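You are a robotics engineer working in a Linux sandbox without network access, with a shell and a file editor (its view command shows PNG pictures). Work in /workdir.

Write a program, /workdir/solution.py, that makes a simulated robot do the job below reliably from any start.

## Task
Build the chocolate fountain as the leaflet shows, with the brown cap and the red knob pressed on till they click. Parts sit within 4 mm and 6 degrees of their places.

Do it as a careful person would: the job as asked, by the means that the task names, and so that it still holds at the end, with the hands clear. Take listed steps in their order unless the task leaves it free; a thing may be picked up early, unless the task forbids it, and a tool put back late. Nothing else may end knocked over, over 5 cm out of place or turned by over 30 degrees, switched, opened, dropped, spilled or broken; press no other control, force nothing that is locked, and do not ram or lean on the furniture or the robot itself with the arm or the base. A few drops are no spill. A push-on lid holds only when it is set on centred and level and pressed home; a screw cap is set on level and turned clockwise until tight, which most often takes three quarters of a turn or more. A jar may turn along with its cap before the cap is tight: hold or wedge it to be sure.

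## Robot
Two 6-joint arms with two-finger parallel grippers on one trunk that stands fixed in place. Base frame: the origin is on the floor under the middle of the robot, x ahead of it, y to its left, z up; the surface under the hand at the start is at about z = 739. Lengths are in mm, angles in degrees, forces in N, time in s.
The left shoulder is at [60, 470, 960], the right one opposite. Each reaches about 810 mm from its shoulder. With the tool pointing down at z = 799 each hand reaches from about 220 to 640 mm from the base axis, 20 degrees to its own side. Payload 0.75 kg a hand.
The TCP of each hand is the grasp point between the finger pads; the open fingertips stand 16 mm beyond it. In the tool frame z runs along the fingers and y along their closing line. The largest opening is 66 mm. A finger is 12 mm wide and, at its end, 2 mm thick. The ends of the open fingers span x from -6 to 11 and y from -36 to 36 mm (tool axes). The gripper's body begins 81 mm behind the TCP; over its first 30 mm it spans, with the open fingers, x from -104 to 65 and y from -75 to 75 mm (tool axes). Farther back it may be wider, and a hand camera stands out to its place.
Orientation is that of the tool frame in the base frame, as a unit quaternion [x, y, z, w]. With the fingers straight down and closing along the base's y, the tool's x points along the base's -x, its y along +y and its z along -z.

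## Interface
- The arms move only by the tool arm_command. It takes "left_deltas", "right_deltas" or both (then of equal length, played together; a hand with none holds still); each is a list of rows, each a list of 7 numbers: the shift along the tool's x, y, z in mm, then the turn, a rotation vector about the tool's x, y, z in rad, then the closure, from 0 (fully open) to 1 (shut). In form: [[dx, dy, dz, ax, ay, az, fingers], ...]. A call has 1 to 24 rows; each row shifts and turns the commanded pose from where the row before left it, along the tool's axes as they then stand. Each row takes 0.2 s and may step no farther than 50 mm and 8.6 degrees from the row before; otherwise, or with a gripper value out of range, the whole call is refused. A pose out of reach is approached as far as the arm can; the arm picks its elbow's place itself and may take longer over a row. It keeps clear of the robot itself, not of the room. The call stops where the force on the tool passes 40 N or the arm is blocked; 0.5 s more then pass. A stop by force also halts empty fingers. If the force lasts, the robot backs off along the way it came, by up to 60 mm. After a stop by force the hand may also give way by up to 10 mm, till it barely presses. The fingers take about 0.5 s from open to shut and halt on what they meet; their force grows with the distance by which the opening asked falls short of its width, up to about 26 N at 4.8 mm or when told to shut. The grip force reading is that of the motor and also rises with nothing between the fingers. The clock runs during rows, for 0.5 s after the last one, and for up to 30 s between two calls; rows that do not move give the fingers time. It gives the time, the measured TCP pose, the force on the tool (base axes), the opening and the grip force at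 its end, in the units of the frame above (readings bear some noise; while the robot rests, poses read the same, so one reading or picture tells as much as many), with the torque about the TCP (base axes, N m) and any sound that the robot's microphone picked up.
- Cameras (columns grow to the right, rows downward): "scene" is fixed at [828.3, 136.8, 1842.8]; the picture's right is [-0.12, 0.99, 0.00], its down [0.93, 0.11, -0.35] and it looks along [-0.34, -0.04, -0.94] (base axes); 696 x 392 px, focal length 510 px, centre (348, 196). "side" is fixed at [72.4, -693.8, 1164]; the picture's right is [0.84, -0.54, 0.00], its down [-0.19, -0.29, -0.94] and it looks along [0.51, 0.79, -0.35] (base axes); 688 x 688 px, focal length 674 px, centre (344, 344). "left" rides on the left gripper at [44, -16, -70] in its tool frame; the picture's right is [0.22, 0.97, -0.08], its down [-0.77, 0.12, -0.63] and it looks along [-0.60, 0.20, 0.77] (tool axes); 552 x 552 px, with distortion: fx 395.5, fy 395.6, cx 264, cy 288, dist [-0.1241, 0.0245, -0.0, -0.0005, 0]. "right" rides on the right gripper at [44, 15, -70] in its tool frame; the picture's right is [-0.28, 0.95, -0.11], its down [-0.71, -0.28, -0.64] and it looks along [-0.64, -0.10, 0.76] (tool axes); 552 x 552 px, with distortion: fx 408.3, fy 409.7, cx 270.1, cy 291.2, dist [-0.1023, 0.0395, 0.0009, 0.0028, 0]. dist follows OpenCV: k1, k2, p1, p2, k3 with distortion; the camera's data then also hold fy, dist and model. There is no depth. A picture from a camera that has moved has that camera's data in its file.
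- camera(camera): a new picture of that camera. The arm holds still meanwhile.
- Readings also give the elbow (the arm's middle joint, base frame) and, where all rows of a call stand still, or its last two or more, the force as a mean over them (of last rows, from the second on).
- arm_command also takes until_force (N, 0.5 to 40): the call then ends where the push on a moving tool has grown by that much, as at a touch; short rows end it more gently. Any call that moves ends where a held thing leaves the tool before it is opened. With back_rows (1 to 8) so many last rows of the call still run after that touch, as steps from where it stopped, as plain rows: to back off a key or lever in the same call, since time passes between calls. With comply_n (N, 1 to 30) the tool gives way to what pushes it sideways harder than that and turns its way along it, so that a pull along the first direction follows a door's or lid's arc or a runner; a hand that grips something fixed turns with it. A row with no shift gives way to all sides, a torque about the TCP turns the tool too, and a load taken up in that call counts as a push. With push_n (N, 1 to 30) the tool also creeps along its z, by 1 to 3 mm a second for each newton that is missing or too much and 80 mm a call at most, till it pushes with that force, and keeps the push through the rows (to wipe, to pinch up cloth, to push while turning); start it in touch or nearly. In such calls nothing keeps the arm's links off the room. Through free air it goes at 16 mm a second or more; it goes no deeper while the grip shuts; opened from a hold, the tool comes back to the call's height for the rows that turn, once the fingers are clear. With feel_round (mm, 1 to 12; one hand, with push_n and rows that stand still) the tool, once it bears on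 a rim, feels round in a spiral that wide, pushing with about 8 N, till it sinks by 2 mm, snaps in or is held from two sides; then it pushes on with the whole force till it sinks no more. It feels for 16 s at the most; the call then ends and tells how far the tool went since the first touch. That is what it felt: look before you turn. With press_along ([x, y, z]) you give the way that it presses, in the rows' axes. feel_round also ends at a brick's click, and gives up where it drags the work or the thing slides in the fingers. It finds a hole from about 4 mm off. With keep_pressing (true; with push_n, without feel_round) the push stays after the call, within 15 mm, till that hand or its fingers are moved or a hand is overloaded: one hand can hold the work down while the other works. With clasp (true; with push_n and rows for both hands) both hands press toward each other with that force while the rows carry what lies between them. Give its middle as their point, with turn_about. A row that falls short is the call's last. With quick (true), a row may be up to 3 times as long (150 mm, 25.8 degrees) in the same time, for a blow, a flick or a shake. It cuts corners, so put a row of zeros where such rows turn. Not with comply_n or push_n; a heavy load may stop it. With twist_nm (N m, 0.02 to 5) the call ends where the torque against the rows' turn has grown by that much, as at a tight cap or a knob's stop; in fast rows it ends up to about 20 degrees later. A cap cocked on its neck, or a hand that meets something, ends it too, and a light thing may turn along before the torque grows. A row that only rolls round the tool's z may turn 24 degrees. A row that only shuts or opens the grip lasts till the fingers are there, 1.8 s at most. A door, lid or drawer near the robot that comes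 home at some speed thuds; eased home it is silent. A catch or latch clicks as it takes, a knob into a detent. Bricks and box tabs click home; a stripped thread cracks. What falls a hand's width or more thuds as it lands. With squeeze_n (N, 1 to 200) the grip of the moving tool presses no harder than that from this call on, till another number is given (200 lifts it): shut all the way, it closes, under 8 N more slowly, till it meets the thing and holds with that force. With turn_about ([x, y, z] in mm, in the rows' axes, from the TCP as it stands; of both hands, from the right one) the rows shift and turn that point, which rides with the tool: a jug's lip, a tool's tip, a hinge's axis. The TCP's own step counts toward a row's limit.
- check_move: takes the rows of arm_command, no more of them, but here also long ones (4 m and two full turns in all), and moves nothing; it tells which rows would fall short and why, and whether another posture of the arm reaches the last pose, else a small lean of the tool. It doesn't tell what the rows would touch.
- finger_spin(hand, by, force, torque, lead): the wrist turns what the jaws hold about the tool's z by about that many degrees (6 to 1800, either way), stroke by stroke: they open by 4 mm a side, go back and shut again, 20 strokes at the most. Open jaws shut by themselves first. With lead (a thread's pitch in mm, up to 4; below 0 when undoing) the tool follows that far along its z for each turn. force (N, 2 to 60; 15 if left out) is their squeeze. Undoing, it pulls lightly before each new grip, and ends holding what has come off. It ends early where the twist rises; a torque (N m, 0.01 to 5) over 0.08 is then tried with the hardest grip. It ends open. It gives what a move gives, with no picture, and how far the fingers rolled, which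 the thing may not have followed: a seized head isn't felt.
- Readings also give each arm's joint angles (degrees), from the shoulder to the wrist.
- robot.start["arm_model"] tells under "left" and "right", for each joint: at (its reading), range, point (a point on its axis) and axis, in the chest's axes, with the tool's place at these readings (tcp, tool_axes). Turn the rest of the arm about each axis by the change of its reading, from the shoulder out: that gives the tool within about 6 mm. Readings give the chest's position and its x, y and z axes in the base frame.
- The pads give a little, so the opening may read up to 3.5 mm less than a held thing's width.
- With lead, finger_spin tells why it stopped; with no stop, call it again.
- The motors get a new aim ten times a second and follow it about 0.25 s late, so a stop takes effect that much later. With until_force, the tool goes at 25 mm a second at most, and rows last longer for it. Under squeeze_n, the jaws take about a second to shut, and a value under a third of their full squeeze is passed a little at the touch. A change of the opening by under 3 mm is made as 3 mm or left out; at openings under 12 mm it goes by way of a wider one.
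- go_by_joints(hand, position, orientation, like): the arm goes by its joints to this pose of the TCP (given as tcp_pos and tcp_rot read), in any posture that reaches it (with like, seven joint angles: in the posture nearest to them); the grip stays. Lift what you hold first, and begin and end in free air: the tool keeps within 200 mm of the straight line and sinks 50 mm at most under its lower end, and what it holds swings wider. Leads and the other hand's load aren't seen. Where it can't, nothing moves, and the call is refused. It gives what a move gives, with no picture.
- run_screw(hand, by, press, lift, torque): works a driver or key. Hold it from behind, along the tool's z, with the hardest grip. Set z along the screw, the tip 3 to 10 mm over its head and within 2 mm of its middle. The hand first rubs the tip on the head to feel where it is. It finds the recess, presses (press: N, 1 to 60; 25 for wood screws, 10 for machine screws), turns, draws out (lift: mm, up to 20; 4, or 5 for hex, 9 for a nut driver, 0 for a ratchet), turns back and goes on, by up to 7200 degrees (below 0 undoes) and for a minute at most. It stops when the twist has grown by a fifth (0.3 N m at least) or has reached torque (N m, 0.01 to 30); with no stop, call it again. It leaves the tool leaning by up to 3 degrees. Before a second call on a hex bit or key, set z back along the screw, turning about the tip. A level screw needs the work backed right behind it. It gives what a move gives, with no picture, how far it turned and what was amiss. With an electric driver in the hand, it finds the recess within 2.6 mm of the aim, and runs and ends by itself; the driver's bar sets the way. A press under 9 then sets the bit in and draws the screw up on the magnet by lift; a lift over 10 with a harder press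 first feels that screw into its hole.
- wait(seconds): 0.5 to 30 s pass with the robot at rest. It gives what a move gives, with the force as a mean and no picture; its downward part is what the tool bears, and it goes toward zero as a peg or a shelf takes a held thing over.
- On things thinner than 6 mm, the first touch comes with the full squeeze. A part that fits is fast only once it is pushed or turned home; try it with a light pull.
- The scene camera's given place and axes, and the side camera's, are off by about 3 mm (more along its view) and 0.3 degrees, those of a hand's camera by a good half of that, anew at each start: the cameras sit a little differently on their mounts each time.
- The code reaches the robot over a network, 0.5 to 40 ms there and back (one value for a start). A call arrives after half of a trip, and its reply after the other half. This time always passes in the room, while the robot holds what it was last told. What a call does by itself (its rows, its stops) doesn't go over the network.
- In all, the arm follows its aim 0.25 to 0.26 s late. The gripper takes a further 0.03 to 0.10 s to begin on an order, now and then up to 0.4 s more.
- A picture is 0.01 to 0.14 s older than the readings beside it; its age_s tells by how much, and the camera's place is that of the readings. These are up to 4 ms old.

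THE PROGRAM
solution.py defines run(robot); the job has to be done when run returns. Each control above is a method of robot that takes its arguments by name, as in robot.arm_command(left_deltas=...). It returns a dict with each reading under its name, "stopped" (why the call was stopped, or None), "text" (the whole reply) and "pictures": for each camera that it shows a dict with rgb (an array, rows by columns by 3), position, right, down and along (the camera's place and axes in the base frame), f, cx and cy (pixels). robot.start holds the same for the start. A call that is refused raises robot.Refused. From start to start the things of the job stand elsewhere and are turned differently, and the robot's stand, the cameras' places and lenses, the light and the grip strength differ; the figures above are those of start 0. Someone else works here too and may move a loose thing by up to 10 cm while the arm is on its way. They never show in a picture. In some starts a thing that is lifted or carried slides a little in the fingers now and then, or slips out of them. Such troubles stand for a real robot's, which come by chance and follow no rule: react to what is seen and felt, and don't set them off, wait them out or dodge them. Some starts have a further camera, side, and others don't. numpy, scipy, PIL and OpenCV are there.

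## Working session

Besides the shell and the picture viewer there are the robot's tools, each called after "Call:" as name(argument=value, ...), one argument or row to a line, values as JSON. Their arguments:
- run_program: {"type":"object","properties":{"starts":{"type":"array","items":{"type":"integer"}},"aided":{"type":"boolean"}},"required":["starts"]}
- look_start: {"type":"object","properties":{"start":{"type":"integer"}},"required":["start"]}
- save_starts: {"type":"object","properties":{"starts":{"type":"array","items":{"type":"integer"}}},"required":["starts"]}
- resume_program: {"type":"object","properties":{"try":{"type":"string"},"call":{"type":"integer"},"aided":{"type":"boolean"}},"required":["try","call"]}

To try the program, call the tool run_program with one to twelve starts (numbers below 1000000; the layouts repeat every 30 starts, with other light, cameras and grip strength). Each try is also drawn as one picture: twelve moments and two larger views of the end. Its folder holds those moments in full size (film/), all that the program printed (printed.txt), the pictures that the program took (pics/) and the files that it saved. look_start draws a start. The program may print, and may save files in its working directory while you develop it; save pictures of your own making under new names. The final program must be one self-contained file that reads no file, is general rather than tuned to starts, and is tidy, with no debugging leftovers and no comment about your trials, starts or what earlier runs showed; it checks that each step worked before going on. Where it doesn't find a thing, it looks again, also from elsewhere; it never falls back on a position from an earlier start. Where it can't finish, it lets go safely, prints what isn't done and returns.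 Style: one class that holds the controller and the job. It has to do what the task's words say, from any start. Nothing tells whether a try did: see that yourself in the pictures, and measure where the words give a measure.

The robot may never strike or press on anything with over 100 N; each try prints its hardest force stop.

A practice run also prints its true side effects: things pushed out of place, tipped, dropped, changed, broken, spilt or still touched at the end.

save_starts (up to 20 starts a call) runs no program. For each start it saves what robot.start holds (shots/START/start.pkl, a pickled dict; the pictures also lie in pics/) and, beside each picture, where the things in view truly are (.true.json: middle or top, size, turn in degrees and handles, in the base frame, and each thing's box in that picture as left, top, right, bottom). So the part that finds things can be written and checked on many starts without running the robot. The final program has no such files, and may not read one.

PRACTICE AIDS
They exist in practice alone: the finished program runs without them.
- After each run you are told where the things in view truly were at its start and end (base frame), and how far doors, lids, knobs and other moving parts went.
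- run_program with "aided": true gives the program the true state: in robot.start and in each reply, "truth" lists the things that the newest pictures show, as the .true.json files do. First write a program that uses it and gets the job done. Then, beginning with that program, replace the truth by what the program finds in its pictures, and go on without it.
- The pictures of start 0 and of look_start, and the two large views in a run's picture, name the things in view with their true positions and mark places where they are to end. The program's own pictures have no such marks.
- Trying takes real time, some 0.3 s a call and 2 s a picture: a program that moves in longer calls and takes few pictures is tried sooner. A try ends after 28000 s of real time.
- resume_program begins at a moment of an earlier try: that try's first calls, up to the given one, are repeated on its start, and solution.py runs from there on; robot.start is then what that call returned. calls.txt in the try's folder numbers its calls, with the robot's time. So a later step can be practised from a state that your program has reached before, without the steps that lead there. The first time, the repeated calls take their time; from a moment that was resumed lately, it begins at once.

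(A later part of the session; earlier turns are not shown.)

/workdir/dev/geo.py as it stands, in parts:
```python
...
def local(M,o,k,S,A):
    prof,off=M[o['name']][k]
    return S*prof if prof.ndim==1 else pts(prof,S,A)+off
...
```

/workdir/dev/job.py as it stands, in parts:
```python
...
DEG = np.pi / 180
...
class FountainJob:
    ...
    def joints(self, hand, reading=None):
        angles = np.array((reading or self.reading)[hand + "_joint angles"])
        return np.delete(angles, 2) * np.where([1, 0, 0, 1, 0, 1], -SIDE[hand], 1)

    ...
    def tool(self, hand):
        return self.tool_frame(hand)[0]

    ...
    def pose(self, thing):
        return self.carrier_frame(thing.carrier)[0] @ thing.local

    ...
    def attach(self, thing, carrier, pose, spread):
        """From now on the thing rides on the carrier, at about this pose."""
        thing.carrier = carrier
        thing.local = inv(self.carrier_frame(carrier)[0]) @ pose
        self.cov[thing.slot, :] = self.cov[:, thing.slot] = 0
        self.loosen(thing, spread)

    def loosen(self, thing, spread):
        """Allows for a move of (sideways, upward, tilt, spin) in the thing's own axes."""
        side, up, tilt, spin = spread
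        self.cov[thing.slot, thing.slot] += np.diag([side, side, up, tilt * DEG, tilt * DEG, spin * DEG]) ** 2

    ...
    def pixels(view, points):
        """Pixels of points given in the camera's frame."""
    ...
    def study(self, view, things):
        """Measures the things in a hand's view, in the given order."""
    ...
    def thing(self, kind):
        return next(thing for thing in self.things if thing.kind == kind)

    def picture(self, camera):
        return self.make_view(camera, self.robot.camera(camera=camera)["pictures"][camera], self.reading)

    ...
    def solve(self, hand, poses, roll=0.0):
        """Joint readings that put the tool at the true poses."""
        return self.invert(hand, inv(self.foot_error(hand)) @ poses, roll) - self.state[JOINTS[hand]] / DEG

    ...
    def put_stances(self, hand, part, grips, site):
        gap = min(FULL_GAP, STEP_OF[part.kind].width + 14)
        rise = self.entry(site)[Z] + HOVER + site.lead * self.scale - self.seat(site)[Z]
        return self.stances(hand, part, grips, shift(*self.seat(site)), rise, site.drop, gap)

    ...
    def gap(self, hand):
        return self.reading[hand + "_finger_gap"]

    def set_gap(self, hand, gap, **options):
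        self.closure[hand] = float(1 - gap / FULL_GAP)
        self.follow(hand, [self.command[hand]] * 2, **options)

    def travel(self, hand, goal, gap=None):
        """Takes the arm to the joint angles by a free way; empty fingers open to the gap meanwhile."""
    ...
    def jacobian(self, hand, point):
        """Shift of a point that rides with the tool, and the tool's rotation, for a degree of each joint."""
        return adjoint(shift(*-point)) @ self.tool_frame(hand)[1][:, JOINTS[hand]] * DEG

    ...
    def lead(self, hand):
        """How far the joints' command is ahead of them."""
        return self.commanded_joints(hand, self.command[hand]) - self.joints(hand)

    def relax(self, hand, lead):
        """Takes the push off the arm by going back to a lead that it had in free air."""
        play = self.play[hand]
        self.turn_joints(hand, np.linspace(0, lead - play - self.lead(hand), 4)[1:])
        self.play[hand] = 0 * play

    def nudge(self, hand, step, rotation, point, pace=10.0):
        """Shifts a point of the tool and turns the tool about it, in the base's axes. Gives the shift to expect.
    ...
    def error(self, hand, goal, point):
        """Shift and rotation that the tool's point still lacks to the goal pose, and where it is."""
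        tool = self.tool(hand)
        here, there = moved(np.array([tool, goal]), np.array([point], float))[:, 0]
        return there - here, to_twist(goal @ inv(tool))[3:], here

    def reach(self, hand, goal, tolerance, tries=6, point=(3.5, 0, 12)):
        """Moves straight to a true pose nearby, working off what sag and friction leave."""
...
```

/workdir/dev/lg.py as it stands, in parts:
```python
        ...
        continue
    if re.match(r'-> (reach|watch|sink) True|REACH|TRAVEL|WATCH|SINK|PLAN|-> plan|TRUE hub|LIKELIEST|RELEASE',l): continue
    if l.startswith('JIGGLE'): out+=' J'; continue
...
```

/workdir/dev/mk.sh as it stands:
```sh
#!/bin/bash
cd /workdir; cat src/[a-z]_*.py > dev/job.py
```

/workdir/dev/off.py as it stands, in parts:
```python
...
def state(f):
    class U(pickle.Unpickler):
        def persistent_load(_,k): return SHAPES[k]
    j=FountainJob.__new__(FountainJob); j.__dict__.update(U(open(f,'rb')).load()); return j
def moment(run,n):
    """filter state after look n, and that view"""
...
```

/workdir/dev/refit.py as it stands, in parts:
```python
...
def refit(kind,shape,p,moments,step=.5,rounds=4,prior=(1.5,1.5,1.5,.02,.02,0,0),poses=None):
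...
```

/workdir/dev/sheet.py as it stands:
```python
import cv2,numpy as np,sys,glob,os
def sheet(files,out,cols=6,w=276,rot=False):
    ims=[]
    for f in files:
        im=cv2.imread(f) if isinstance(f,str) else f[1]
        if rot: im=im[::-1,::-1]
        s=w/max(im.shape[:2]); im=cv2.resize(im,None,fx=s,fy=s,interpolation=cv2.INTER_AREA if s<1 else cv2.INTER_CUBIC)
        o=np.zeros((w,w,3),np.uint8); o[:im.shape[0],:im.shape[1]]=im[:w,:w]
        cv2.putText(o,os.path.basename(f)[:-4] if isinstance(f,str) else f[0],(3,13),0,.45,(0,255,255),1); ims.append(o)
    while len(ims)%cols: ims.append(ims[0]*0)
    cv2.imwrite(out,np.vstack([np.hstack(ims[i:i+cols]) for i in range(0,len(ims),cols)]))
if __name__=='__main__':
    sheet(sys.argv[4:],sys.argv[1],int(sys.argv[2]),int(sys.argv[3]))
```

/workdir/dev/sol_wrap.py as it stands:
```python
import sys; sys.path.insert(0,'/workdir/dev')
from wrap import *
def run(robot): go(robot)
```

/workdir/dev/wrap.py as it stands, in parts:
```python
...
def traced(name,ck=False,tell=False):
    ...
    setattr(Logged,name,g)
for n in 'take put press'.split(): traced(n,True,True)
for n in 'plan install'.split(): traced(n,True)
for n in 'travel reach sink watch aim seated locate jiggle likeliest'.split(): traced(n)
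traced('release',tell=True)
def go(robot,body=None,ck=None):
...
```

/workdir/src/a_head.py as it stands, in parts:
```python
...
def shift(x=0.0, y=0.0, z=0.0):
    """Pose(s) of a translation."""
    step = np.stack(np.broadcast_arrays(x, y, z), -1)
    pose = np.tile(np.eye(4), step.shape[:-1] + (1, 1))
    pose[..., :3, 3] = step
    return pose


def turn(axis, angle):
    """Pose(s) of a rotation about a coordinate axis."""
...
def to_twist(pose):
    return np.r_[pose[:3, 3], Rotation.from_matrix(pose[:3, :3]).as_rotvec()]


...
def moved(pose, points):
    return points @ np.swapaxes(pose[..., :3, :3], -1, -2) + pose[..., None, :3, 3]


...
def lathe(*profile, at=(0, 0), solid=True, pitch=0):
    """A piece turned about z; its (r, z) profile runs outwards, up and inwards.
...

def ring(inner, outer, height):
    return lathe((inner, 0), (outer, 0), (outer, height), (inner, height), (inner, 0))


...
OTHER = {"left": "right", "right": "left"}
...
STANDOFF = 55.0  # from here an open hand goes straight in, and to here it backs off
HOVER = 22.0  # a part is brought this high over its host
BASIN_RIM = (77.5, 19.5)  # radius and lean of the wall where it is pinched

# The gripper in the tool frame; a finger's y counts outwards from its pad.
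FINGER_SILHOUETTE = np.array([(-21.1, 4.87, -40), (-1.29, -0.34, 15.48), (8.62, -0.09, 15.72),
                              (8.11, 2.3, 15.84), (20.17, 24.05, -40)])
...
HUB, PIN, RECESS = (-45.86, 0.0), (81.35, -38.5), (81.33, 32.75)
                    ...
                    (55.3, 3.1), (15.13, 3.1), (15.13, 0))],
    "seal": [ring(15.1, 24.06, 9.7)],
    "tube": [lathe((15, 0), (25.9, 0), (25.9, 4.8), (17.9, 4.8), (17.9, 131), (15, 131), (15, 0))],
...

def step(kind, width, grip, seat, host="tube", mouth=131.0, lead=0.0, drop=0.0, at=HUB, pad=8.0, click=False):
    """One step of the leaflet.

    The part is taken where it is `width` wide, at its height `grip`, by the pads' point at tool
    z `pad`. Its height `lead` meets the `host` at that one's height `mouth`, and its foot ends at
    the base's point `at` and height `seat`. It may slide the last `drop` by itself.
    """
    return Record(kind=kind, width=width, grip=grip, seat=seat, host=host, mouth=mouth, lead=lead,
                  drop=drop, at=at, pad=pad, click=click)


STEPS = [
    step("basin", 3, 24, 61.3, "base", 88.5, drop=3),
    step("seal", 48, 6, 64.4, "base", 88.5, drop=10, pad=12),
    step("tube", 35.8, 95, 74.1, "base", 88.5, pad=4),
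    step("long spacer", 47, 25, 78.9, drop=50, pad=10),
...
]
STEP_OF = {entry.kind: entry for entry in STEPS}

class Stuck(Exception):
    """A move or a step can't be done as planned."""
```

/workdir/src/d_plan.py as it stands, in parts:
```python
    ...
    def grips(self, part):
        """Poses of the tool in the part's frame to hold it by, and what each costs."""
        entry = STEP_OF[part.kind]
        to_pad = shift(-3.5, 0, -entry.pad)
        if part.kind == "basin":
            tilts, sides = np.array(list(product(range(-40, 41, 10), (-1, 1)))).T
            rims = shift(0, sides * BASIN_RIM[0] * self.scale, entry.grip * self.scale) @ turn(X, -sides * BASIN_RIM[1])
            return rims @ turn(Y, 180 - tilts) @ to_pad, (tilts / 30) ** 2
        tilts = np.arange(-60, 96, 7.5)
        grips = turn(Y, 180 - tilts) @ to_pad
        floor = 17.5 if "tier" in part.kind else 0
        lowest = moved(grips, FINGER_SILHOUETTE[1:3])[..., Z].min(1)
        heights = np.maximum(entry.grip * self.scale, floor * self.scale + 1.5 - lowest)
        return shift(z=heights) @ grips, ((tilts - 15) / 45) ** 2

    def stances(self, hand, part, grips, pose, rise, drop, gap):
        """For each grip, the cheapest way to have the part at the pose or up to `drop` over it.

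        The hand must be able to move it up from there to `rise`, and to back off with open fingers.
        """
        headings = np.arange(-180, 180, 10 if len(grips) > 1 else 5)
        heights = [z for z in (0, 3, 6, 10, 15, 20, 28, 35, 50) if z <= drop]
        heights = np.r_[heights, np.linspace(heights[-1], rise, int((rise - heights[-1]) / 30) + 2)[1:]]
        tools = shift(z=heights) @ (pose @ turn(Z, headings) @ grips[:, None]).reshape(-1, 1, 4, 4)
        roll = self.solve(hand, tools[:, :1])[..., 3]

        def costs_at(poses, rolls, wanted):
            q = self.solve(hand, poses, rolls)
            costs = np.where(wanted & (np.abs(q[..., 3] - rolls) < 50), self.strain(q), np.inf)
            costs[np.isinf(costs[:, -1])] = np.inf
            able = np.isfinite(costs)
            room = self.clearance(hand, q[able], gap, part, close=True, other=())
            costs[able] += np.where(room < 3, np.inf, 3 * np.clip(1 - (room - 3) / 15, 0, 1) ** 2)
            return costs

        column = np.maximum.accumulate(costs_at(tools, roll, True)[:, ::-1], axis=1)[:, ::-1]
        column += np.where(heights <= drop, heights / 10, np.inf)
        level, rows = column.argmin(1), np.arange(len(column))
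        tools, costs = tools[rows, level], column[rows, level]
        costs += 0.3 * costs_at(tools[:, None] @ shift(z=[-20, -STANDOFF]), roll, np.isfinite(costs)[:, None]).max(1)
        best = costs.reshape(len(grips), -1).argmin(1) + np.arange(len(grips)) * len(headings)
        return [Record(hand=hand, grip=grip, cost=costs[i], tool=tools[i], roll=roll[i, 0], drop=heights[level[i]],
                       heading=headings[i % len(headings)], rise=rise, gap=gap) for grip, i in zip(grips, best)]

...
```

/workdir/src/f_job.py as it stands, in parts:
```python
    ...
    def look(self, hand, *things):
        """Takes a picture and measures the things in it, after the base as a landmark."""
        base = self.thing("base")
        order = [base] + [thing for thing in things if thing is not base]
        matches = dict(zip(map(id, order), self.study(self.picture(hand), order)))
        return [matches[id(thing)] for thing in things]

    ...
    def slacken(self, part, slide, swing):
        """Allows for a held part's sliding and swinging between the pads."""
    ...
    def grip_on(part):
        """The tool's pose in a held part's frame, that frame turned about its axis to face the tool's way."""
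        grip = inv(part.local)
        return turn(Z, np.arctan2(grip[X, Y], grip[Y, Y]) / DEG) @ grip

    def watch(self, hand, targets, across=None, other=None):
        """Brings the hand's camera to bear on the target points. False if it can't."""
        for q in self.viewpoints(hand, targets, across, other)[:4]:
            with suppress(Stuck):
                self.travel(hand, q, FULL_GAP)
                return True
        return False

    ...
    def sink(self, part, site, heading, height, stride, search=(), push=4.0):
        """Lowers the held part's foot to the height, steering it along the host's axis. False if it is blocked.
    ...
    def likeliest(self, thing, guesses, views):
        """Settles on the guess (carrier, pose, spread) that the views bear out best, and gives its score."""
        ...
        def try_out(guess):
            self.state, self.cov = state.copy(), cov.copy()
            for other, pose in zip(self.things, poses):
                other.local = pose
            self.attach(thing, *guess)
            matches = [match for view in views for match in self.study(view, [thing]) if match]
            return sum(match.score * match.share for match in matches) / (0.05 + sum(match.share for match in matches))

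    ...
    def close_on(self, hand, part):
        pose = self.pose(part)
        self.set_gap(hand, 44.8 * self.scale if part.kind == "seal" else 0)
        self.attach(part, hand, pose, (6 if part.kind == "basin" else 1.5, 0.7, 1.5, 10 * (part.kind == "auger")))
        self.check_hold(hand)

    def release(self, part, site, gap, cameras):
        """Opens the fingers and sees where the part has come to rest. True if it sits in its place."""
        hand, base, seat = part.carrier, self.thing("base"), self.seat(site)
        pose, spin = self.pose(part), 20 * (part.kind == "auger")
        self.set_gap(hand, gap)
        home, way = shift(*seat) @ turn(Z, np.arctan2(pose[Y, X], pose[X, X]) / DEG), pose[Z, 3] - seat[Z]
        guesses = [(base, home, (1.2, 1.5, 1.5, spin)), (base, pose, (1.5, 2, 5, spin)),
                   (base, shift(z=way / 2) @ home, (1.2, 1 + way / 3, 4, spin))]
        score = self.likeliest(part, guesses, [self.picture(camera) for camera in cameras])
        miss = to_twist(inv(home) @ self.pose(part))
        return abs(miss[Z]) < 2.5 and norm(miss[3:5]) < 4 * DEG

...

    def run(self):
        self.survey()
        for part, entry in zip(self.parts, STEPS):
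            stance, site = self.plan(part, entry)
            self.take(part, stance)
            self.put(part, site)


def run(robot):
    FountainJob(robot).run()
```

```bash
cd /workdir; cat > dev/t18.py <<'E'
from off import *
for f in sorted(glob.glob('/workdir/runs/020_start2/ov/*.pkl')):
    j=state(f); h='left'; T=j.tool(h); J=j.jacobian(h,T[:3,3])/DEG
    W=np.r_[j.reading[h+'_force'],np.array(j.reading[h+'_wrist_torque'])*1000]
    print(f[-7:-4],j.lead(h),-(J.T@W)/1000,W[:3], j.joints(h).round())
E
cd dev; python3 t18.py
```

```text
145 [-0.01  0.63 -0.64 -0.28  0.05 -0.08] [-0.09 -0.43 -1.99  0.01 -1.51  0.  ] [-6.3  6.9  0.5] [-48.  49.  54.   3.  46.  -7.]
150 [-0.01  0.46  0.56 -0.09 -0.73 -0.14] [-0.99  0.56 -0.36 -0.24 -0.56 -0.02] [-1.3  3.6  1.5] [-48.  50.  53.   3.  46.  -7.]
153 [-0.01  0.64  0.36  0.05 -0.44  0.13] [ 0.44  2.25  0.64  0.06 -0.3  -0.01] [-2.9  2.1  4.1] [-48.  50.  53.   3.  46.  -7.]
156 [ 0.09  1.18  0.36 -0.18 -0.47  0.03] [ 0.05  3.15  0.27  0.05 -0.89  0.03] [-5.9  6.2  6.1] [-48.  50.  53.   3.  46.  -7.]
159 [ 0.09  1.31  0.96 -0.26 -0.73 -0.04] [-0.31  5.11  0.84 -0.17 -1.18  0.  ] [-7.6  8.7  9.7] [-48.  51.  53.   3.  46.  -8.]
162 [-0.01  1.34  1.26 -0.22  0.01  0.1 ] [-0.09  6.26  3.87 -0.15  1.   -0.01] [ 1.  -0.9  9.5] [-48.  51.  52.   3.  46.  -8.]
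165 [-0.11  1.2   1.46 -0.07 -0.25  0.03] [ 0.46  5.56  3.62 -0.    1.08 -0.01] [ 1.  -2.1  8.2] [-48.  52.  52.   3.  47.  -7.]
168 [-0.11  1.24  1.86 -0.13 -0.3   0.21] [-0.91  8.39  5.52 -0.28  1.65  0.06] [ 3.5 -1.8 12.3] [-48.  52.  52.   3.  46.  -7.]
171 [-0.21  1.74  1.86 -0.02 -0.2   0.1 ] [-0.07  8.02  4.   -0.1   0.55  0.07] [-2.6  2.7 12.8] [-48.  52.  52.   2.  46.  -6.]
174 [-0.21  2.24  1.86 -0.3  -0.02  0.57] [-1.09  9.68  4.94 -0.27  0.64  0.07] [-1.2  3.6 15.6] [-48.  52.  52.   2.  46.  -6.]
177 [-0.21  2.34  2.36 -0.48 -0.4   0.4 ] [-1.23 10.9   5.53 -0.39  0.72  0.08] [-1.6  4.2 17.5] [-48.  53.  51.   2.  47.  -6.]
180 [-0.31  2.57  2.16 -0.39 -0.21  0.21] [-1.07 11.08  5.7  -0.22  0.79  0.05] [-1.2  3.7 17.8] [-48.  53.  52.   2.  47.  -6.]
184 [-0.11 -1.65  1.19  0.16 -1.28 -0.42] [ 0.1  -0.3   0.8  -0.02  0.79 -0.04] [ 3.7 -4.1 -0.9] [-48.  48.  52.   2.  49.  -6.]
```

```bash
cd /workdir; cat dev/sheet.py; cd dev; python3 - <<'E'
from off import *
ims=[cv2.imread(f'/workdir/runs/019_start5/ov/{n:03d}.jpg') for n in (97,103,108,120)]
out=np.vstack([np.hstack([i[150:700,100:750] for i in ims[:2]]),np.hstack([i[0:550,100:750] for i in ims[2:]])])
cv2.imwrite('/workdir/tmp/a.jpg',out)
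E
```

```text
import cv2,numpy as np,sys,glob,os
def sheet(files,out,cols=6,w=276,rot=False):
    ims=[]
    for f in files:
        im=cv2.imread(f) if isinstance(f,str) else f[1]
        if rot: im=im[::-1,::-1]
        s=w/max(im.shape[:2]); im=cv2.resize(im,None,fx=s,fy=s,interpolation=cv2.INTER_AREA if s<1 else cv2.INTER_CUBIC)
        o=np.zeros((w,w,3),np.uint8); o[:im.shape[0],:im.shape[1]]=im[:w,:w]
        cv2.putText(o,os.path.basename(f)[:-4] if isinstance(f,str) else f[0],(3,13),0,.45,(0,255,255),1); ims.append(o)
    while len(ims)%cols: ims.append(ims[0]*0)
    cv2.imwrite(out,np.vstack([np.hstack(ims[i:i+cols]) for i in range(0,len(ims),cols)]))
if __name__=='__main__':
    sheet(sys.argv[4:],sys.argv[1],int(sys.argv[2]),int(sys.argv[3]))
```

View /workdir/tmp/a.jpg

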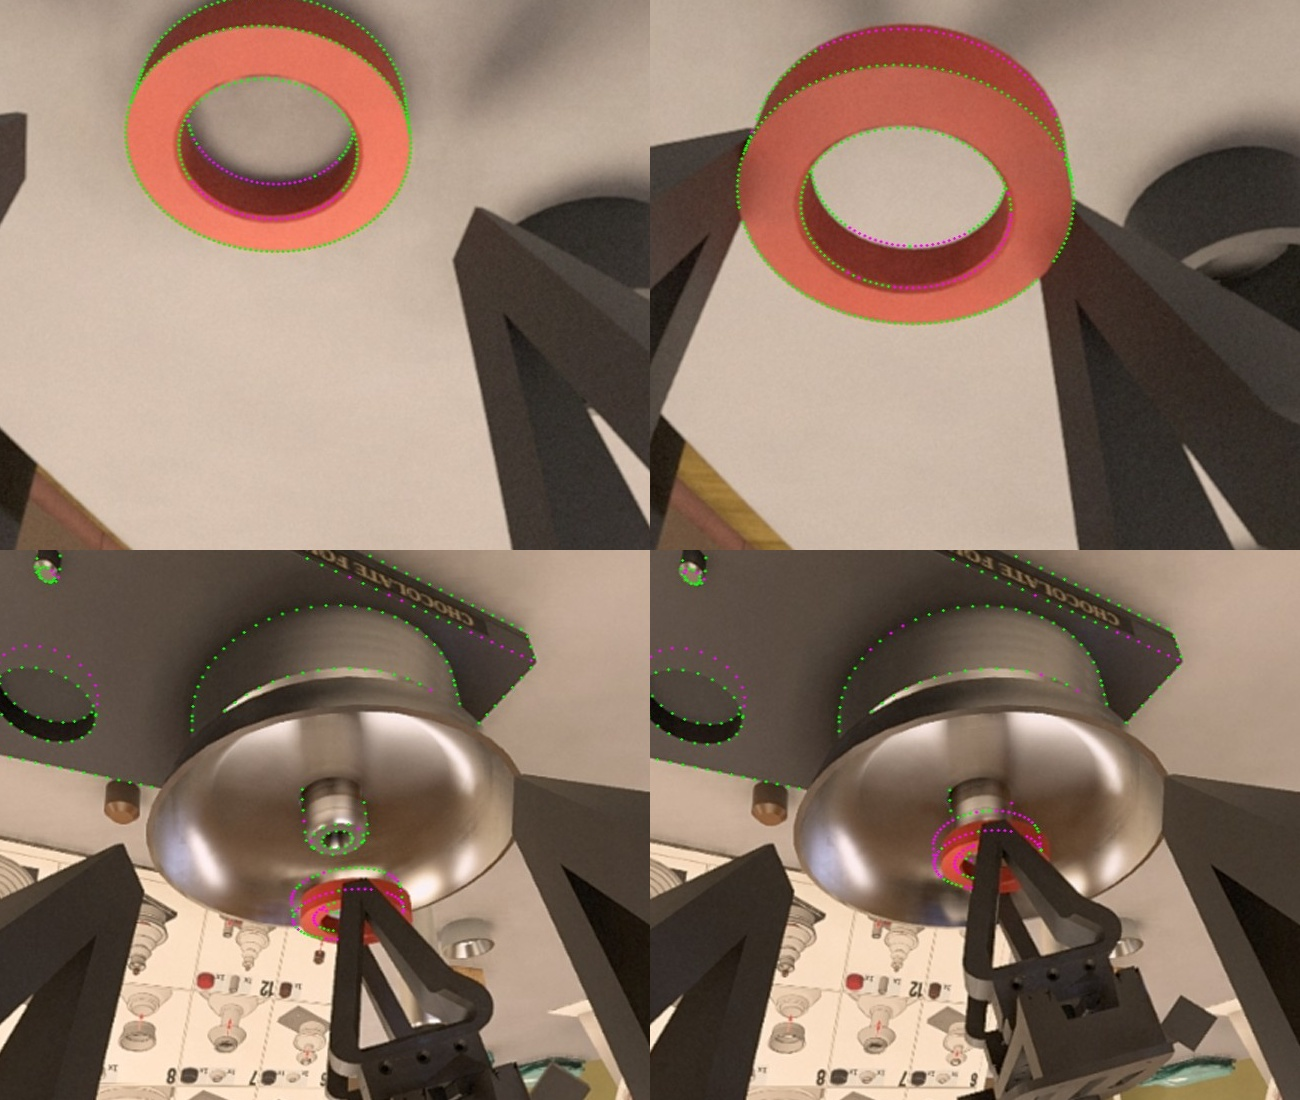

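```bash
cd /workdir/dev; cat refit.py; cat t16.py; python3 - <<'E'
from off import *
j,v=moment('019:5',97); j2,v2=moment('019:2',97)
def crop(j,v,t,r=110,z=3):
    p=j.pixels(v,moved(inv(v.pose)@j.pose(t),t.middle[None]))[0].astype(int)
    im=cv2.getRectSubPix(v.rgb[:,:,::-1].copy(),(2*r,2*r),tuple(map(float,p)))
    return cv2.resize(im,None,fx=z,fy=z,interpolation=cv2.INTER_CUBIC)
cv2.imwrite('/workdir/tmp/a.jpg',np.hstack([crop(j,v,j.thing('seal')),crop(j2,v2,j2.thing('seal'))]))
E
```

```text
from off import *
def refit(kind,shape,p,moments,step=.5,rounds=4,prior=(1.5,1.5,1.5,.02,.02,0,0),poses=None):
    D=[]
    for i,(run,n) in enumerate(moments):
        j,v=moment(run,n); c=[t for t in j.things if t.kind==kind]; t=([x for x in c if x.carrier in HANDS] or c)[0]
        D.append([j,v,t,inv(v.pose)@(poses(j,t) if poses else j.pose(t)),j.screens(v)])
    P=np.diag(np.array(prior,float)**2)
    def cost(p,keep=False):
        pcs=shape(*p); S=[]
        for d in D:
            j,v,t,rel,scr=d; t.pieces=pcs; o=j.outline(v,t,rel,scr,2.5)
            if not o: continue
            m=j.refine(v,o,rel,P,np.zeros(7)); rel=rel@from_twist(m.twist)
            if keep: d[3]=rel
            px,n,_=j.draw(v,o,rel); off,w=j.edge_peaks(v,px,n,5); S.append((w*(np.exp(-.5*(off/.7)**2)+np.exp(-.5*(off/2)**2))/2).max(1).mean())
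        return np.array(S)
    p=np.array(p,float); st=np.ones(len(p))*step
    for r in range(rounds):
        cost(p,True); best=cost(p).mean()
        for i in range(len(p)):
            for sg in (1,-1):
                for _ in range(6):
                    q=p.copy(); q[i]+=sg*st[i]; c=cost(q).mean()
                    if c<=best: break
                    p,best=q,c
        print(p,round(best,3)); st*=.6
    print(cost(p,True)); ims=[]
    for j,v,t,rel,_ in D: t.local=inv(j.carrier_frame(t.carrier)[0])@v.pose@rel; ims.append(('',overlay(j,v,1.5,[t],False)))
    return p,ims
from refit import *
sh=lambda a,b,c,d,e,f,g,h:[lathe((a,0),(b,0),(c,d),(e,f),(g,f),(c-2.5,d+2),(b-1,h),(a,h),(a,0))]
M=[('016:5',n) for n in (45,54,59,84,103)]+[('016:2',n) for n in (58,62,86)]+[('011:2',n) for n in (45,55,59)]
p,ims=refit('basin',sh,(15.13,56,75,11,82.6,32.8,79.6,3.8),M,poses=lambda j,t: shift(*j.seat(STEPS[0])) if t.carrier not in HANDS+(None,) else j.pose(t))
sheet([ims[i] for i in (1,4,7,10)],'tmp/a.png',4,390)
```

View /workdir/tmp/a.jpg

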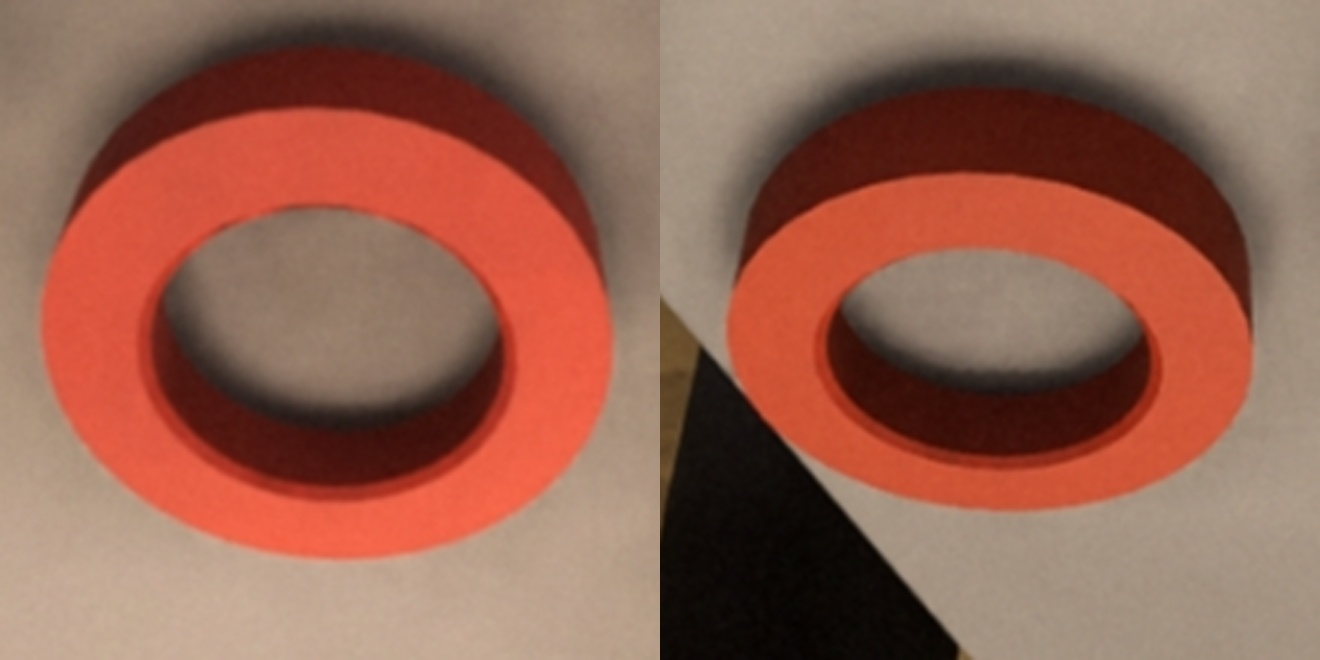

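```bash
cd /workdir; export OMP_NUM_THREADS=1; cat > dev/t16.py <<'E'
from refit import *
sh=lambda a,c,h,d,e:[lathe((e,0),(24.06,0),(24.06,h),(c,h),(a,h-d),(a,d),(e,0))]
M=[(r,n) for r in ('019:5','019:2') for n in (95,97)]+[('020:2',184)]
p,ims=refit('seal',sh,(14.7,15.9,9.7,1.2,15.5),M[:4],step=.3)
sheet(ims,'tmp/a.png',4,390)
E
python3 dev/t16.py
```

```text
[15.  15.9  9.4  0.9 15.5] 0.938
[15.   16.08  9.4   0.9  15.68] 0.955
[15.   16.08  9.51  0.9  15.68] 0.956
[15.   16.08  9.51  0.9  15.68] 0.957
[0.95 0.96 0.97 0.94]
```

```bash
cd /workdir; python3 - <<'E'
import re
s=open('src/a_head.py').read()
s=s.replace('''    "seal": [ring(15.1, 24.06, 9.7)],''','''    "seal": [ring(15, 24.06, 9.55)],''')
s=s.replace('''def ring(inner, outer, height):
    return lathe((inner, 0), (outer, 0), (outer, height), (inner, height), (inner, 0))
''','''def bore(radius, low, high):
    """Profile of a hole with chamfered ends, from the top down."""
    return (radius + 1, high), (radius, high - 1), (radius, low + 1), (radius + 1, low)


def ring(inner, outer, height):
    return lathe((inner + 1, 0), (outer, 0), (outer, height), *bore(inner, 0, height))
''')
s=s.replace('''step("basin", 3, 24, 61.3,''','''step("basin", 3, 24, 61.8,''').replace('''step("seal", 48, 6, 64.4, "base", 88.5, drop=10, pad=12)''','''step("seal", 48, 6, 65, "base", 88.5, pad=12)''').replace('95, 74.1,','95, 74.6,')
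open('src/a_head.py','w').write(s)
s=open('src/f_job.py').read()
a=s.index('    def release(self'); b=s.index('    def run(self)')
s=s[:a]+'''    def seated(self, part, site, cameras):
        """Sees where a part that was let go has come to rest. True if it sits in its place."""
        base, seat = self.thing("base"), self.seat(site)
        pose, spin = self.pose(part), 20 * (part.kind == "auger")
        home, way = shift(*seat) @ turn(Z, np.arctan2(pose[Y, X], pose[X, X]) / DEG), pose[Z, 3] - seat[Z]
        guesses = [(base, home, (1.2, 1.5, 1.5, spin)), (base, pose, (1.5, 2, 5, spin)),
                   (base, shift(z=way / 2) @ home, (1.2, 1 + way / 3, 4, spin))]
        score = self.likeliest(part, guesses, [self.picture(camera) for camera in cameras])
        miss = to_twist(inv(home) @ self.pose(part))
        return score > 0.45 and abs(miss[Z]) < 2.5 and norm(miss[3:5]) < 4 * DEG

    def press(self, hand, goal, point):
        """Pushes the tool's point straight down till it bears at the goal's height or something clicks."""
        lead, clicks = self.lead(hand), self.clicks
        for _ in range(30):
            step, rotation, here = self.error(hand, goal, point)
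            force = self.reading[hand + "_force"][Z]
            if self.clicks > clicks or force > (8 if step[Z] > -1.5 else 32) or self.reading["stopped"]:
                break
            self.nudge(hand, (*0.7 * step[:2], -3 - (force > 8) * 2), 0.5 * rotation, here, 2)
        self.relax(hand, lead)

    def tamp(self, hand, part, site):
        """Presses a part that has stuck on its way home with the fingertips on its top."""
        tool, profile = self.tool(hand), part.pieces[0].profile * self.scale
        tip = min(FINGER_SILHOUETTE[1:3] * (1, 0, 1), key=lambda corner: tool[Z, :3] @ corner)
        radius, height = profile[profile[:, 1] == profile[:, 1].max()].mean(0)
        goal = shift(*self.seat(site) + (0, 0, height) - moved(tool, tip[None])[0]) @ tool
        above = self.pose(part)[Z, 3] - self.seat(site)[Z]
        self.reach(hand, shift(z=above + 10) @ goal, 2, point=tip)
        self.set_gap(hand, 2 * radius - 2.5)
        self.reach(hand, shift(z=above + 5) @ goal, 1, point=tip)
        self.press(hand, goal, tip)
        self.reach(hand, shift(z=8) @ self.tool(hand), 3, 2)

    def put(self, part, site):
        hand, observer = part.carrier, OTHER[part.carrier]
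        host, clicks = self.thing(site.host), self.clicks
        stance, = self.put_stances(hand, part, self.grip_on(part)[None], site)
        if np.isinf(stance.cost):
            raise Stuck("it can't be set in as it is held")
        postures = self.solve(hand, np.array([shift(z=stance.rise - stance.drop) @ stance.tool, stance.tool,
                                              stance.tool @ shift(z=-STANDOFF)]), stance.roll)
        self.travel(hand, postures[0])
        self.slacken(part, 1, 2)
        self.look(hand, part, host)
        rim = turn(Z, np.arange(0, 360, 30))[:, :3, X] * min(part.radius + 2, 26)
        entry = self.entry(site)
        targets = np.vstack([rim + entry + (0, 0, z) for z in (-8, 0, 8)])
        across = entry - (self.tool(hand) @ self.mounts[hand])[:3, 3]
        cameras = [observer, hand] if self.watch(observer, targets, across, postures) else [hand]
        end = self.seat(site)[Z] + stance.drop
        for attempt in range(4):
            for above in (13, 6):
                for camera in cameras:
                    self.look(camera, part, host)
                if above == 6 and part.height > 100:
                    self.watch(observer, targets, entry - (self.tool(observer) @ self.mounts[observer])[:3, 3], postures)
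                    self.look(observer, part, host)
                self.sink(part, site, stance.heading, self.entry(site)[Z] + above, above / 2.5, push=8)
            for camera in cameras:
                self.look(camera, part, host)
            lead = self.lead(hand)
            depth = 3 if part.kind == "seal" else 7
            done = self.sink(part, site, stance.heading, max(end, self.entry(site)[Z] - depth), 2.5, (1.5, 2.5, 3.5))
            self.slacken(part, 0.5, 2)
            if site.host != "base":
                self.loosen(host, (0.2, 0, 0.5, 0))
            for camera in cameras:
                self.look(camera, part, host)
            if done:
                break
            self.relax(hand, lead)
            self.reach(hand, shift(z=22) @ self.tool(hand), 4)
        else:
            raise Stuck("it is blocked")
        if part.kind != "seal":
            self.sink(part, site, stance.heading, end, 6, (1.5, 2.0))
        if site.click:
            self.press(hand, shift(z=-12) @ self.tool(hand), part.local[:3, 3])
        self.relax(hand, lead)
        self.set_gap(hand, stance.gap)
        for _ in range(2):
            if self.seated(part, site, cameras) or part.kind == "basin":
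                break
            self.tamp(hand, part, site)
            self.set_gap(hand, stance.gap)
        self.reach(hand, self.tool(hand) @ shift(z=-STANDOFF), 10, 2)
        if site.host != "base":
            self.loosen(host, (0.3, 0, 0.3, 0))
        self.loosen(part, (0.5, 1, 1, 0))
        for camera in cameras:
            self.look(camera, part, host)

'''+s[b:]
open('src/f_job.py','w').write(s)
s=open('dev/wrap.py').read()
s=s.replace("for n in 'take put press'.split(): traced(n,True,True)","for n in 'take put'.split(): traced(n,True,True)").replace("aim seated locate jiggle likeliest","aim locate jiggle likeliest tamp press").replace("traced('release',tell=True)","traced('seated',tell=True)")
open('dev/wrap.py','w').write(s)
s=open('dev/lg.py').read()
s=s.replace('LIKELIEST|RELEASE','LIKELIEST|SEATED')
open('dev/lg.py','w').write(s)
E
dev/mk.sh; cp dev/sol_wrap.py solution.py
```

```text
(no output)
```

Call:
run_program(
  starts=[2,5],
  aided=true,
)

```text
start 2: the program ran to its end; ended at 110 s after 88 calls; force stops 0; side effects: none; picture: runs/021_start2/film.png
truly, at the start (base frame, mm): fountain base middle [463.0, -12.0, 788.0], turned -180.0 degrees; fountain basin middle [417.0, 218.0, 761.0], turned -169.0 degrees; shaft seal middle [278.0, 436.0, 749.0], turned 39.0 degrees; tower tube middle [573.0, 245.0, 809.0], turned 10.0 degrees; long spacer middle [409.0, 426.0, 761.0], turned -147.0 degrees; large tier middle [456.0, -260.0, 758.0], turned -110.0 degrees; short spacer middle [588.0, 442.0, 756.0], turned -38.0 degrees; medium tier middle [391.0, -410.0, 758.0], turned 159.0 degrees; short spacer middle [665.0, 243.0, 756.0], turned -117.0 degrees; small tier middle [667.0, -382.0, 758.0], turned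 -42.0 degrees; tower crown middle [690.0, -492.0, 757.0], turned 53.0 degrees; white auger middle [559.0, 159.0, 834.0], turned 103.0 degrees; auger guide middle [290.0, -114.0, 759.0], turned -15.0 degrees; skewer cup middle [597.0, -217.0, 778.0], turned 22.0 degrees; auger cap middle [315.0, 9.0, 754.0], turned -1.0 degrees; switch knob middle [309.0, -172.0, 752.0], turned 27.0 degrees
truly, at the end (base frame, mm): fountain base middle [463.0, -12.0, 788.0], turned -180.0 degrees; fountain basin middle [508.0, -12.0, 822.0], turned 113.0 degrees; shaft seal middle [278.0, 436.0, 749.0], turned 39.0 degrees; tower tube middle [573.0, 245.0, 809.0], turned 10.0 degrees; long spacer middle [409.0, 426.0, 761.0], turned -147.0 degrees; large tier middle [456.0, -260.0, 758.0], turned -110.0 degrees; short spacer middle [588.0, 442.0, 756.0], turned -38.0 degrees; medium tier middle [391.0, -410.0, 758.0], turned 159.0 degrees; short spacer middle [665.0, 243.0, 756.0], turned -117.0 degrees; small tier middle [667.0, -382.0, 758.0], turned -42.0 degrees; tower crown middle [690.0, -492.0, 757.0], turned 53.0 degrees; white auger middle [559.0, 159.0, 834.0], turned 103.0 degrees; auger guide middle [290.0, -114.0, 759.0], turned -15.0 degrees; skewer cup middle [597.0, -217.0, 778.0], turned 22.0 degrees; auger cap middle [315.0, 9.0, 754.0], turned -1.0 degrees; switch knob middle [309.0, -172.0, 752.0], turned 27.0 degrees
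job.Stuck: no hand can bring it to its place

start 5: the program ran to its end; ended at 201 s after 173 calls; force stops 0; side effects: none; picture: runs/021_start5/film.png
truly, at the start (base frame, mm): fountain base middle [460.0, -32.0, 778.0], turned -80.0 degrees; fountain basin middle [385.0, 193.0, 751.0], turned -75.0 degrees; shaft seal middle [343.0, 382.0, 739.0], turned -23.0 degrees; tower tube middle [575.0, 191.0, 800.0], turned -140.0 degrees; long spacer middle [663.0, -337.0, 751.0], turned -166.0 degrees; large tier middle [357.0, -277.0, 748.0], turned 149.0 degrees; short spacer middle [406.0, 335.0, 746.0], turned -99.0 degrees; medium tier middle [445.0, -416.0, 748.0], turned -177.0 degrees; short spacer middle [476.0, 441.0, 746.0], turned 42.0 degrees; small tier middle [475.0, -240.0, 748.0], turned 121.0 degrees; tower crown middle [617.0, 316.0, 747.0], turned -25.0 degrees; white auger middle [732.0, 416.0, 824.0], turned 39.0 degrees; auger guide middle [332.0, 9.0, 749.0], turned 0.0 degrees; skewer cup middle [499.0, -325.0, 768.0], turned -40.0 degrees; auger cap middle [574.0, -51.0, 744.0], turned -82.0 degrees; switch knob middle [320.0, -149.0, 743.0], turned 166.0 degrees
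truly, at the end (base frame, mm): fountain base middle [460.0, -32.0, 778.0], turned -80.0 degrees; fountain basin middle [452.0, 12.0, 812.0], turned -121.0 degrees; shaft seal middle [452.0, 13.0, 805.0], turned 41.0 degrees; tower tube middle [586.0, 226.0, 757.0], turned 152.0 degrees; long spacer middle [663.0, -337.0, 751.0], turned -166.0 degrees; large tier middle [357.0, -277.0, 748.0], turned 149.0 degrees; short spacer middle [406.0, 335.0, 746.0], turned -99.0 degrees; medium tier middle [445.0, -416.0, 748.0], turned -177.0 degrees; short spacer middle [476.0, 441.0, 746.0], turned 42.0 degrees; small tier middle [475.0, -240.0, 748.0], turned 121.0 degrees; tower crown middle [617.0, 316.0, 747.0], turned -25.0 degrees; white auger middle [732.0, 416.0, 824.0], turned 39.0 degrees; auger guide middle [332.0, 9.0, 749.0], turned 0.0 degrees; skewer cup middle [499.0, -325.0, 768.0], turned -40.0 degrees; auger cap middle [574.0, -51.0, 744.0], turned -82.0 degrees; switch knob middle [320.0, -149.0, 743.0], turned 166.0 degrees
job.Stuck: it is not between the fingers
```

```bash
cd /workdir; python3 dev/lg.py 021:5 85 190; tail -22 runs/021_start5/log.txt | cut -c1-250
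```

```text
 #86 r: basin 0.84 #87 l: basin 0.78
TRUE basin [-0.1 0.1 62.3] tilt 0 yaw 31 est [-0.1 -0.1 61.6] tilt 0.0
TAKE @87 seal hand=left cost=0.28 roll=-27.69 drop=0.00 heading=-110 rise=35 gap=66.00 tilt=15 #90 l: seal 0.97 #92 l: seal 0.97 <#97 gap 43.2 1.8 stopped in row 1 (left hand): the held thing left the tool; the commanded pose is now the measured one stopped> #98 l: seal 0.80 sp7 su15 [-2.2 -1.6 -2.4] [-1.2 1.2] #100 l: seal 0.83
TRUE seal [-109.8 372.5 37.5] tilt 1 yaw 22 est [-109.5 369.6 34.2] tilt 2.1
PUT @100 seal seal #103 l: seal 0.73 #105 r: seal BAD 0.38 #106 l: seal 0.72 (23.5|-0.9,-6.1) (18.7|-0.8,-2.) (13.8|-0.5,-0.1) #109 r: seal BAD 0.29 #110 l: seal 0.71 (13.7|-0.5,-0.) (12.8|-1.6,1.3) (11.8|-2.2,2.3) (8.1|1.2,-0.5) (7.7|1.2,-0.3) (5.2|0.7,0.2) #116 r: seal 0.48 sp1 su25 [1.2 1.6 1.2] [0.2 0.] #117 l: seal 0.73 (6.5|1.5,-1.4) (1.7|1.,-1.9) (-1.0|0.5,-0.7) (-3.0|0.5,-0.7) #121 r: seal 0.73 sp1 su10 [0.4 1.1 1.] [1.8 0.5] #122 l: seal 0.67 -> likeliest 0.71 -> seated False
TRUE seal [-1.1 1.1 85.7] tilt 3 yaw 12 est [-0.8 1.7 84.] tilt 4.8
TAMP @126 left seal seal
PRESS @135 left [458. 7.1 826.] [8.6 -0. 15.7] -> likeliest 0.75 -> seated True
TRUE seal [-0.1 0.1 66.7] tilt 1 yaw 13 est [-0.3 0.9 65.1] tilt 1.7 #157 r: seal 0.91 #158 l: seal 0.88
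TRUE seal [-0.1 0.1 66.7] tilt 1 yaw 13 est [-0.4 0.5 65.4] tilt 1.4
TAKE @158 tube hand=left cost=0.00 roll=-1.25 drop=0.00 heading=-30 rise=35 gap=61.80 tilt=23 #161 l: tube 0.67 #164 l: tube 0.72 #169 l: tube 0.70 #172 l: tube BAD 0.43
TRUE tube [121.7 183.3 0.9] tilt 1 yaw 2 est [124.6 180.4 38.6] tilt 0.2
PUT @172 tube tube <#173 gap 0.0 24.9 stopped in row 10 (left hand): the held thing left the tool; the commanded pose is now the measured one stoppe>
STUCK in travel it is not between the fingers
STUCK in put it is not between the fingers
Stuck('it is not between the fingers')
END calls 173 t 201.3
  REACH @164 left [576.1 189.8 839.8] 2.00 2
   #165 t193 l 2r [572.5 190.7 839.7] F [-5.3  1.8  1.7] gap 62.4 0.0   
  -> reach True
  REACH @165 left [578.1 188.6 834.2] 1.00
   #166 t194 l 1r [576.6 189.6 834.5] F [-6.5  3.7  0.9] gap 62.4 0.1   
   #167 t194 l 1r [576.3 191.2 834.4] F [-6.9  3.8  0.5] gap 62.4 0.1   
  -> reach True
   #168 t196 l 2r [576.4 191.3 834.5] F [-6.4  3.1  0.4] gap 35.2 33.0   
   #169 look l: base -; tube 0.70 sh0.78 sp14 su0 [0.1 0.5 0.2] [-0.   0.3]
  REACH @169 left [578.4 189.4 869.2] 8 2
   #170 t197 l 5r [573.6 193.1 860.9] F [ 0.1  0.1 -4.2] gap 35.2 32.6   
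   #171 t198 l 1r [577.5 192.3 872.6] F [-1.   1.2 -4.1] gap 34.4 33.4   
  -> reach True
   #172 look l: base -; tube BAD 0.43 sh0.73 sp8 su9 [-4.2  4.1 -0.9] [1.7 1.4]
  TRUE tube [121.7 183.3   0.9] tilt 1 yaw 2 est [124.6 180.4  38.6] tilt 0.2
PUT @172 tube tube
  TRAVEL @172 left [-49.1  37.4  58.7  -0.4  61.7  -1.8]
   #173 t201 l 10r [455.6  17.  954.3] F [-0.5  0.8 -0.9] gap 0.0 24.9  stopped in row 10 (left hand): the held thing left the tool; the commanded pose is now the measured one stopped in row 10 (left hand): the held thing left the tool; the commanded
  STUCK in travel it is not between the fingers
  STUCK in put it is not between the fingers
Stuck('it is not between the fingers')
END calls 173 t 201.3
```

```bash
cd /workdir; python3 - <<'E'
s=open('src/a_head.py').read()
s=s.replace('''BASIN_RIM = (77.5, 19.5)  # radius and lean of the wall where it is pinched
''','')
a=s.index('def step(kind'); b=s.index('STEP_OF =')
s=s[:a]+'''def step(kind, width, grip, seat, host="tube", mouth=131.0, *, pad=8.0, floor=0.0, wall=None, lead=0.0, drop=0.0,
         at=HUB, click=False):
    """One step of the leaflet.

    The part is taken where it is `width` wide, at its height `grip` but not below `floor`, by the
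    pads' point at tool z `pad`; with `wall` (radius, lean) it is pinched there. Its height `lead`
    meets the `host` at that one's height `mouth`, and its foot ends at the base's point `at` and
    height `seat`. It may slide the last `drop` by itself.
    """
    return Record(**locals())


STEPS = [
    step("basin", 3, 24, 61.8, "base", 88.5, wall=(77.5, 19.5), drop=3),
    step("seal", 9, 6, 65.3, "base", 88.5, wall=(19.5, 0), pad=14, floor=2, drop=3),
    step("tube", 35.8, 95, 74.9, "base", 88.5, pad=4),
    step("long spacer", 47, 25, 79.7, pad=10, drop=50),
    step("large tier", 47, 25, 98.1, pad=12, floor=17.5, lead=14.4, drop=35),
    step("short spacer", 47, 15, 126.1, drop=20),
    step("medium tier", 47, 25, 135.8, pad=12, floor=17.5, lead=14.4, drop=10),
    step("short spacer", 47, 15, 163.8, drop=10),
    step("small tier", 47, 25, 173.4, pad=12, floor=17.5, lead=14.4, drop=3),
    step("crown", 52, 17, 201.4),
    step("auger", 7.7, 158, 77, lead=14, drop=20),
    step("guide", 18.2, 22, 200.3, "auger", 168.6, pad=11, drop=28),
    step("cap", 20.9, 12, 232, "auger", 168.6, pad=11, drop=8, click=True),
    step("cup", 40, 48, 9.4, "base", 22.35, at=RECESS, drop=3),
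    step("knob", 30.6, 10, 22.6, "base", 32.2, at=PIN, pad=11, drop=3, click=True),
]
'''+s[b:]
open('src/a_head.py','w').write(s)
s=open('src/d_plan.py').read()
a=s.index('        to_pad = shift(-3.5'); b=s.index('    def stances(')
s=s[:a]+'''        radius, lean = entry.wall or (0, 0)
        ways = product(range(-40, 41, 10), (-1, 1)) if entry.wall else product(np.arange(-60, 96, 7.5), (0,))
        tilts, sides = np.array(list(ways)).T
        grips = (shift(y=sides * radius * self.scale) @ turn(X, -sides * lean) @ turn(Y, 180 - tilts)
                 @ shift(-3.5, 0, -entry.pad))
        lowest = moved(grips, FINGER_SILHOUETTE[1:3])[..., Z].min(1)
        heights = np.maximum(entry.grip * self.scale, entry.floor * self.scale + 1.5 - lowest)
        return shift(z=heights) @ grips, (tilts / 30 if entry.wall else (tilts - 15) / 45) ** 2

'''+s[b:]
open('src/d_plan.py','w').write(s)
s=open('src/f_job.py').read()
s=s.replace('''        self.set_gap(hand, 44.8 * self.scale if part.kind == "seal" else 0)
        self.attach(part, hand, pose, (6 if part.kind == "basin" else 1.5, 0.7, 1.5, 10 * (part.kind == "auger")))''','''        self.set_gap(hand, 0)
        swing = 1.5 + 0.06 * part.radius * bool(STEP_OF[part.kind].wall)
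        self.attach(part, hand, pose, (swing, 0.7, 1.5, 10 * (part.kind == "auger")))''')
s=s.replace('''        if part.kind == "basin":
            spread[3]''','''        if STEP_OF[part.kind].wall:
            spread[3]''')
s=s.replace('''        self.reach(hand, shift(z=above + 10) @ goal, 2, point=tip)
        self.set_gap(hand, 2 * radius - 2.5)
        self.reach(hand, shift(z=above + 5) @ goal, 1, point=tip)
        self.press(hand, goal, tip)
        self.reach(hand, shift(z=8) @ self.tool(hand), 3, 2)
''','''        self.reach(hand, shift(z=above + 10) @ goal, 2, point=tip)
        self.set_gap(hand, 2 * radius - 2.5)
        self.reach(hand, shift(z=above + 4) @ goal, 1, point=tip)
        self.press(hand, goal, tip)
''')
a=s.index('        self.set_gap(hand, stance.gap)\n        for _ in range(2):'); b=s.index('    def run(self)')
s=s[:a]+'''        for attempt in range(3):
            self.set_gap(hand, max(stance.gap, self.gap(hand)))
            self.attach(part, self.thing("base"), self.pose(part), (0, 0, 0, 0))
            self.reach(hand, self.tool(hand) @ shift(z=-STANDOFF), 10, 2)
            if site.host != "base":
                self.loosen(host, (0.3, 0, 0.3, 0))
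            if self.seated(part, site, cameras):
                return
            if attempt == 2 or part.kind == "basin":
                raise Stuck("it doesn't go home")
            self.tamp(hand, part, site)

'''+s[b:]
s=s.replace('''            matches = [match for view in views for match in self.study(view, [thing]) if match]''','''            matches = [match for view in views for match in self.study(view, [thing]) if match]''')
s=s.replace('''        score = self.likeliest(part, guesses, [self.picture(camera) for camera in cameras])''','''        views = [self.picture(camera) for camera in cameras]
        for view in views:
            self.study(view, [base] + [self.thing(site.host)] * (site.host != "base"))
        score = self.likeliest(part, guesses, views)''')
open('src/f_job.py','w').write(s)
E
dev/mk.sh
```

```text
(no output)
```

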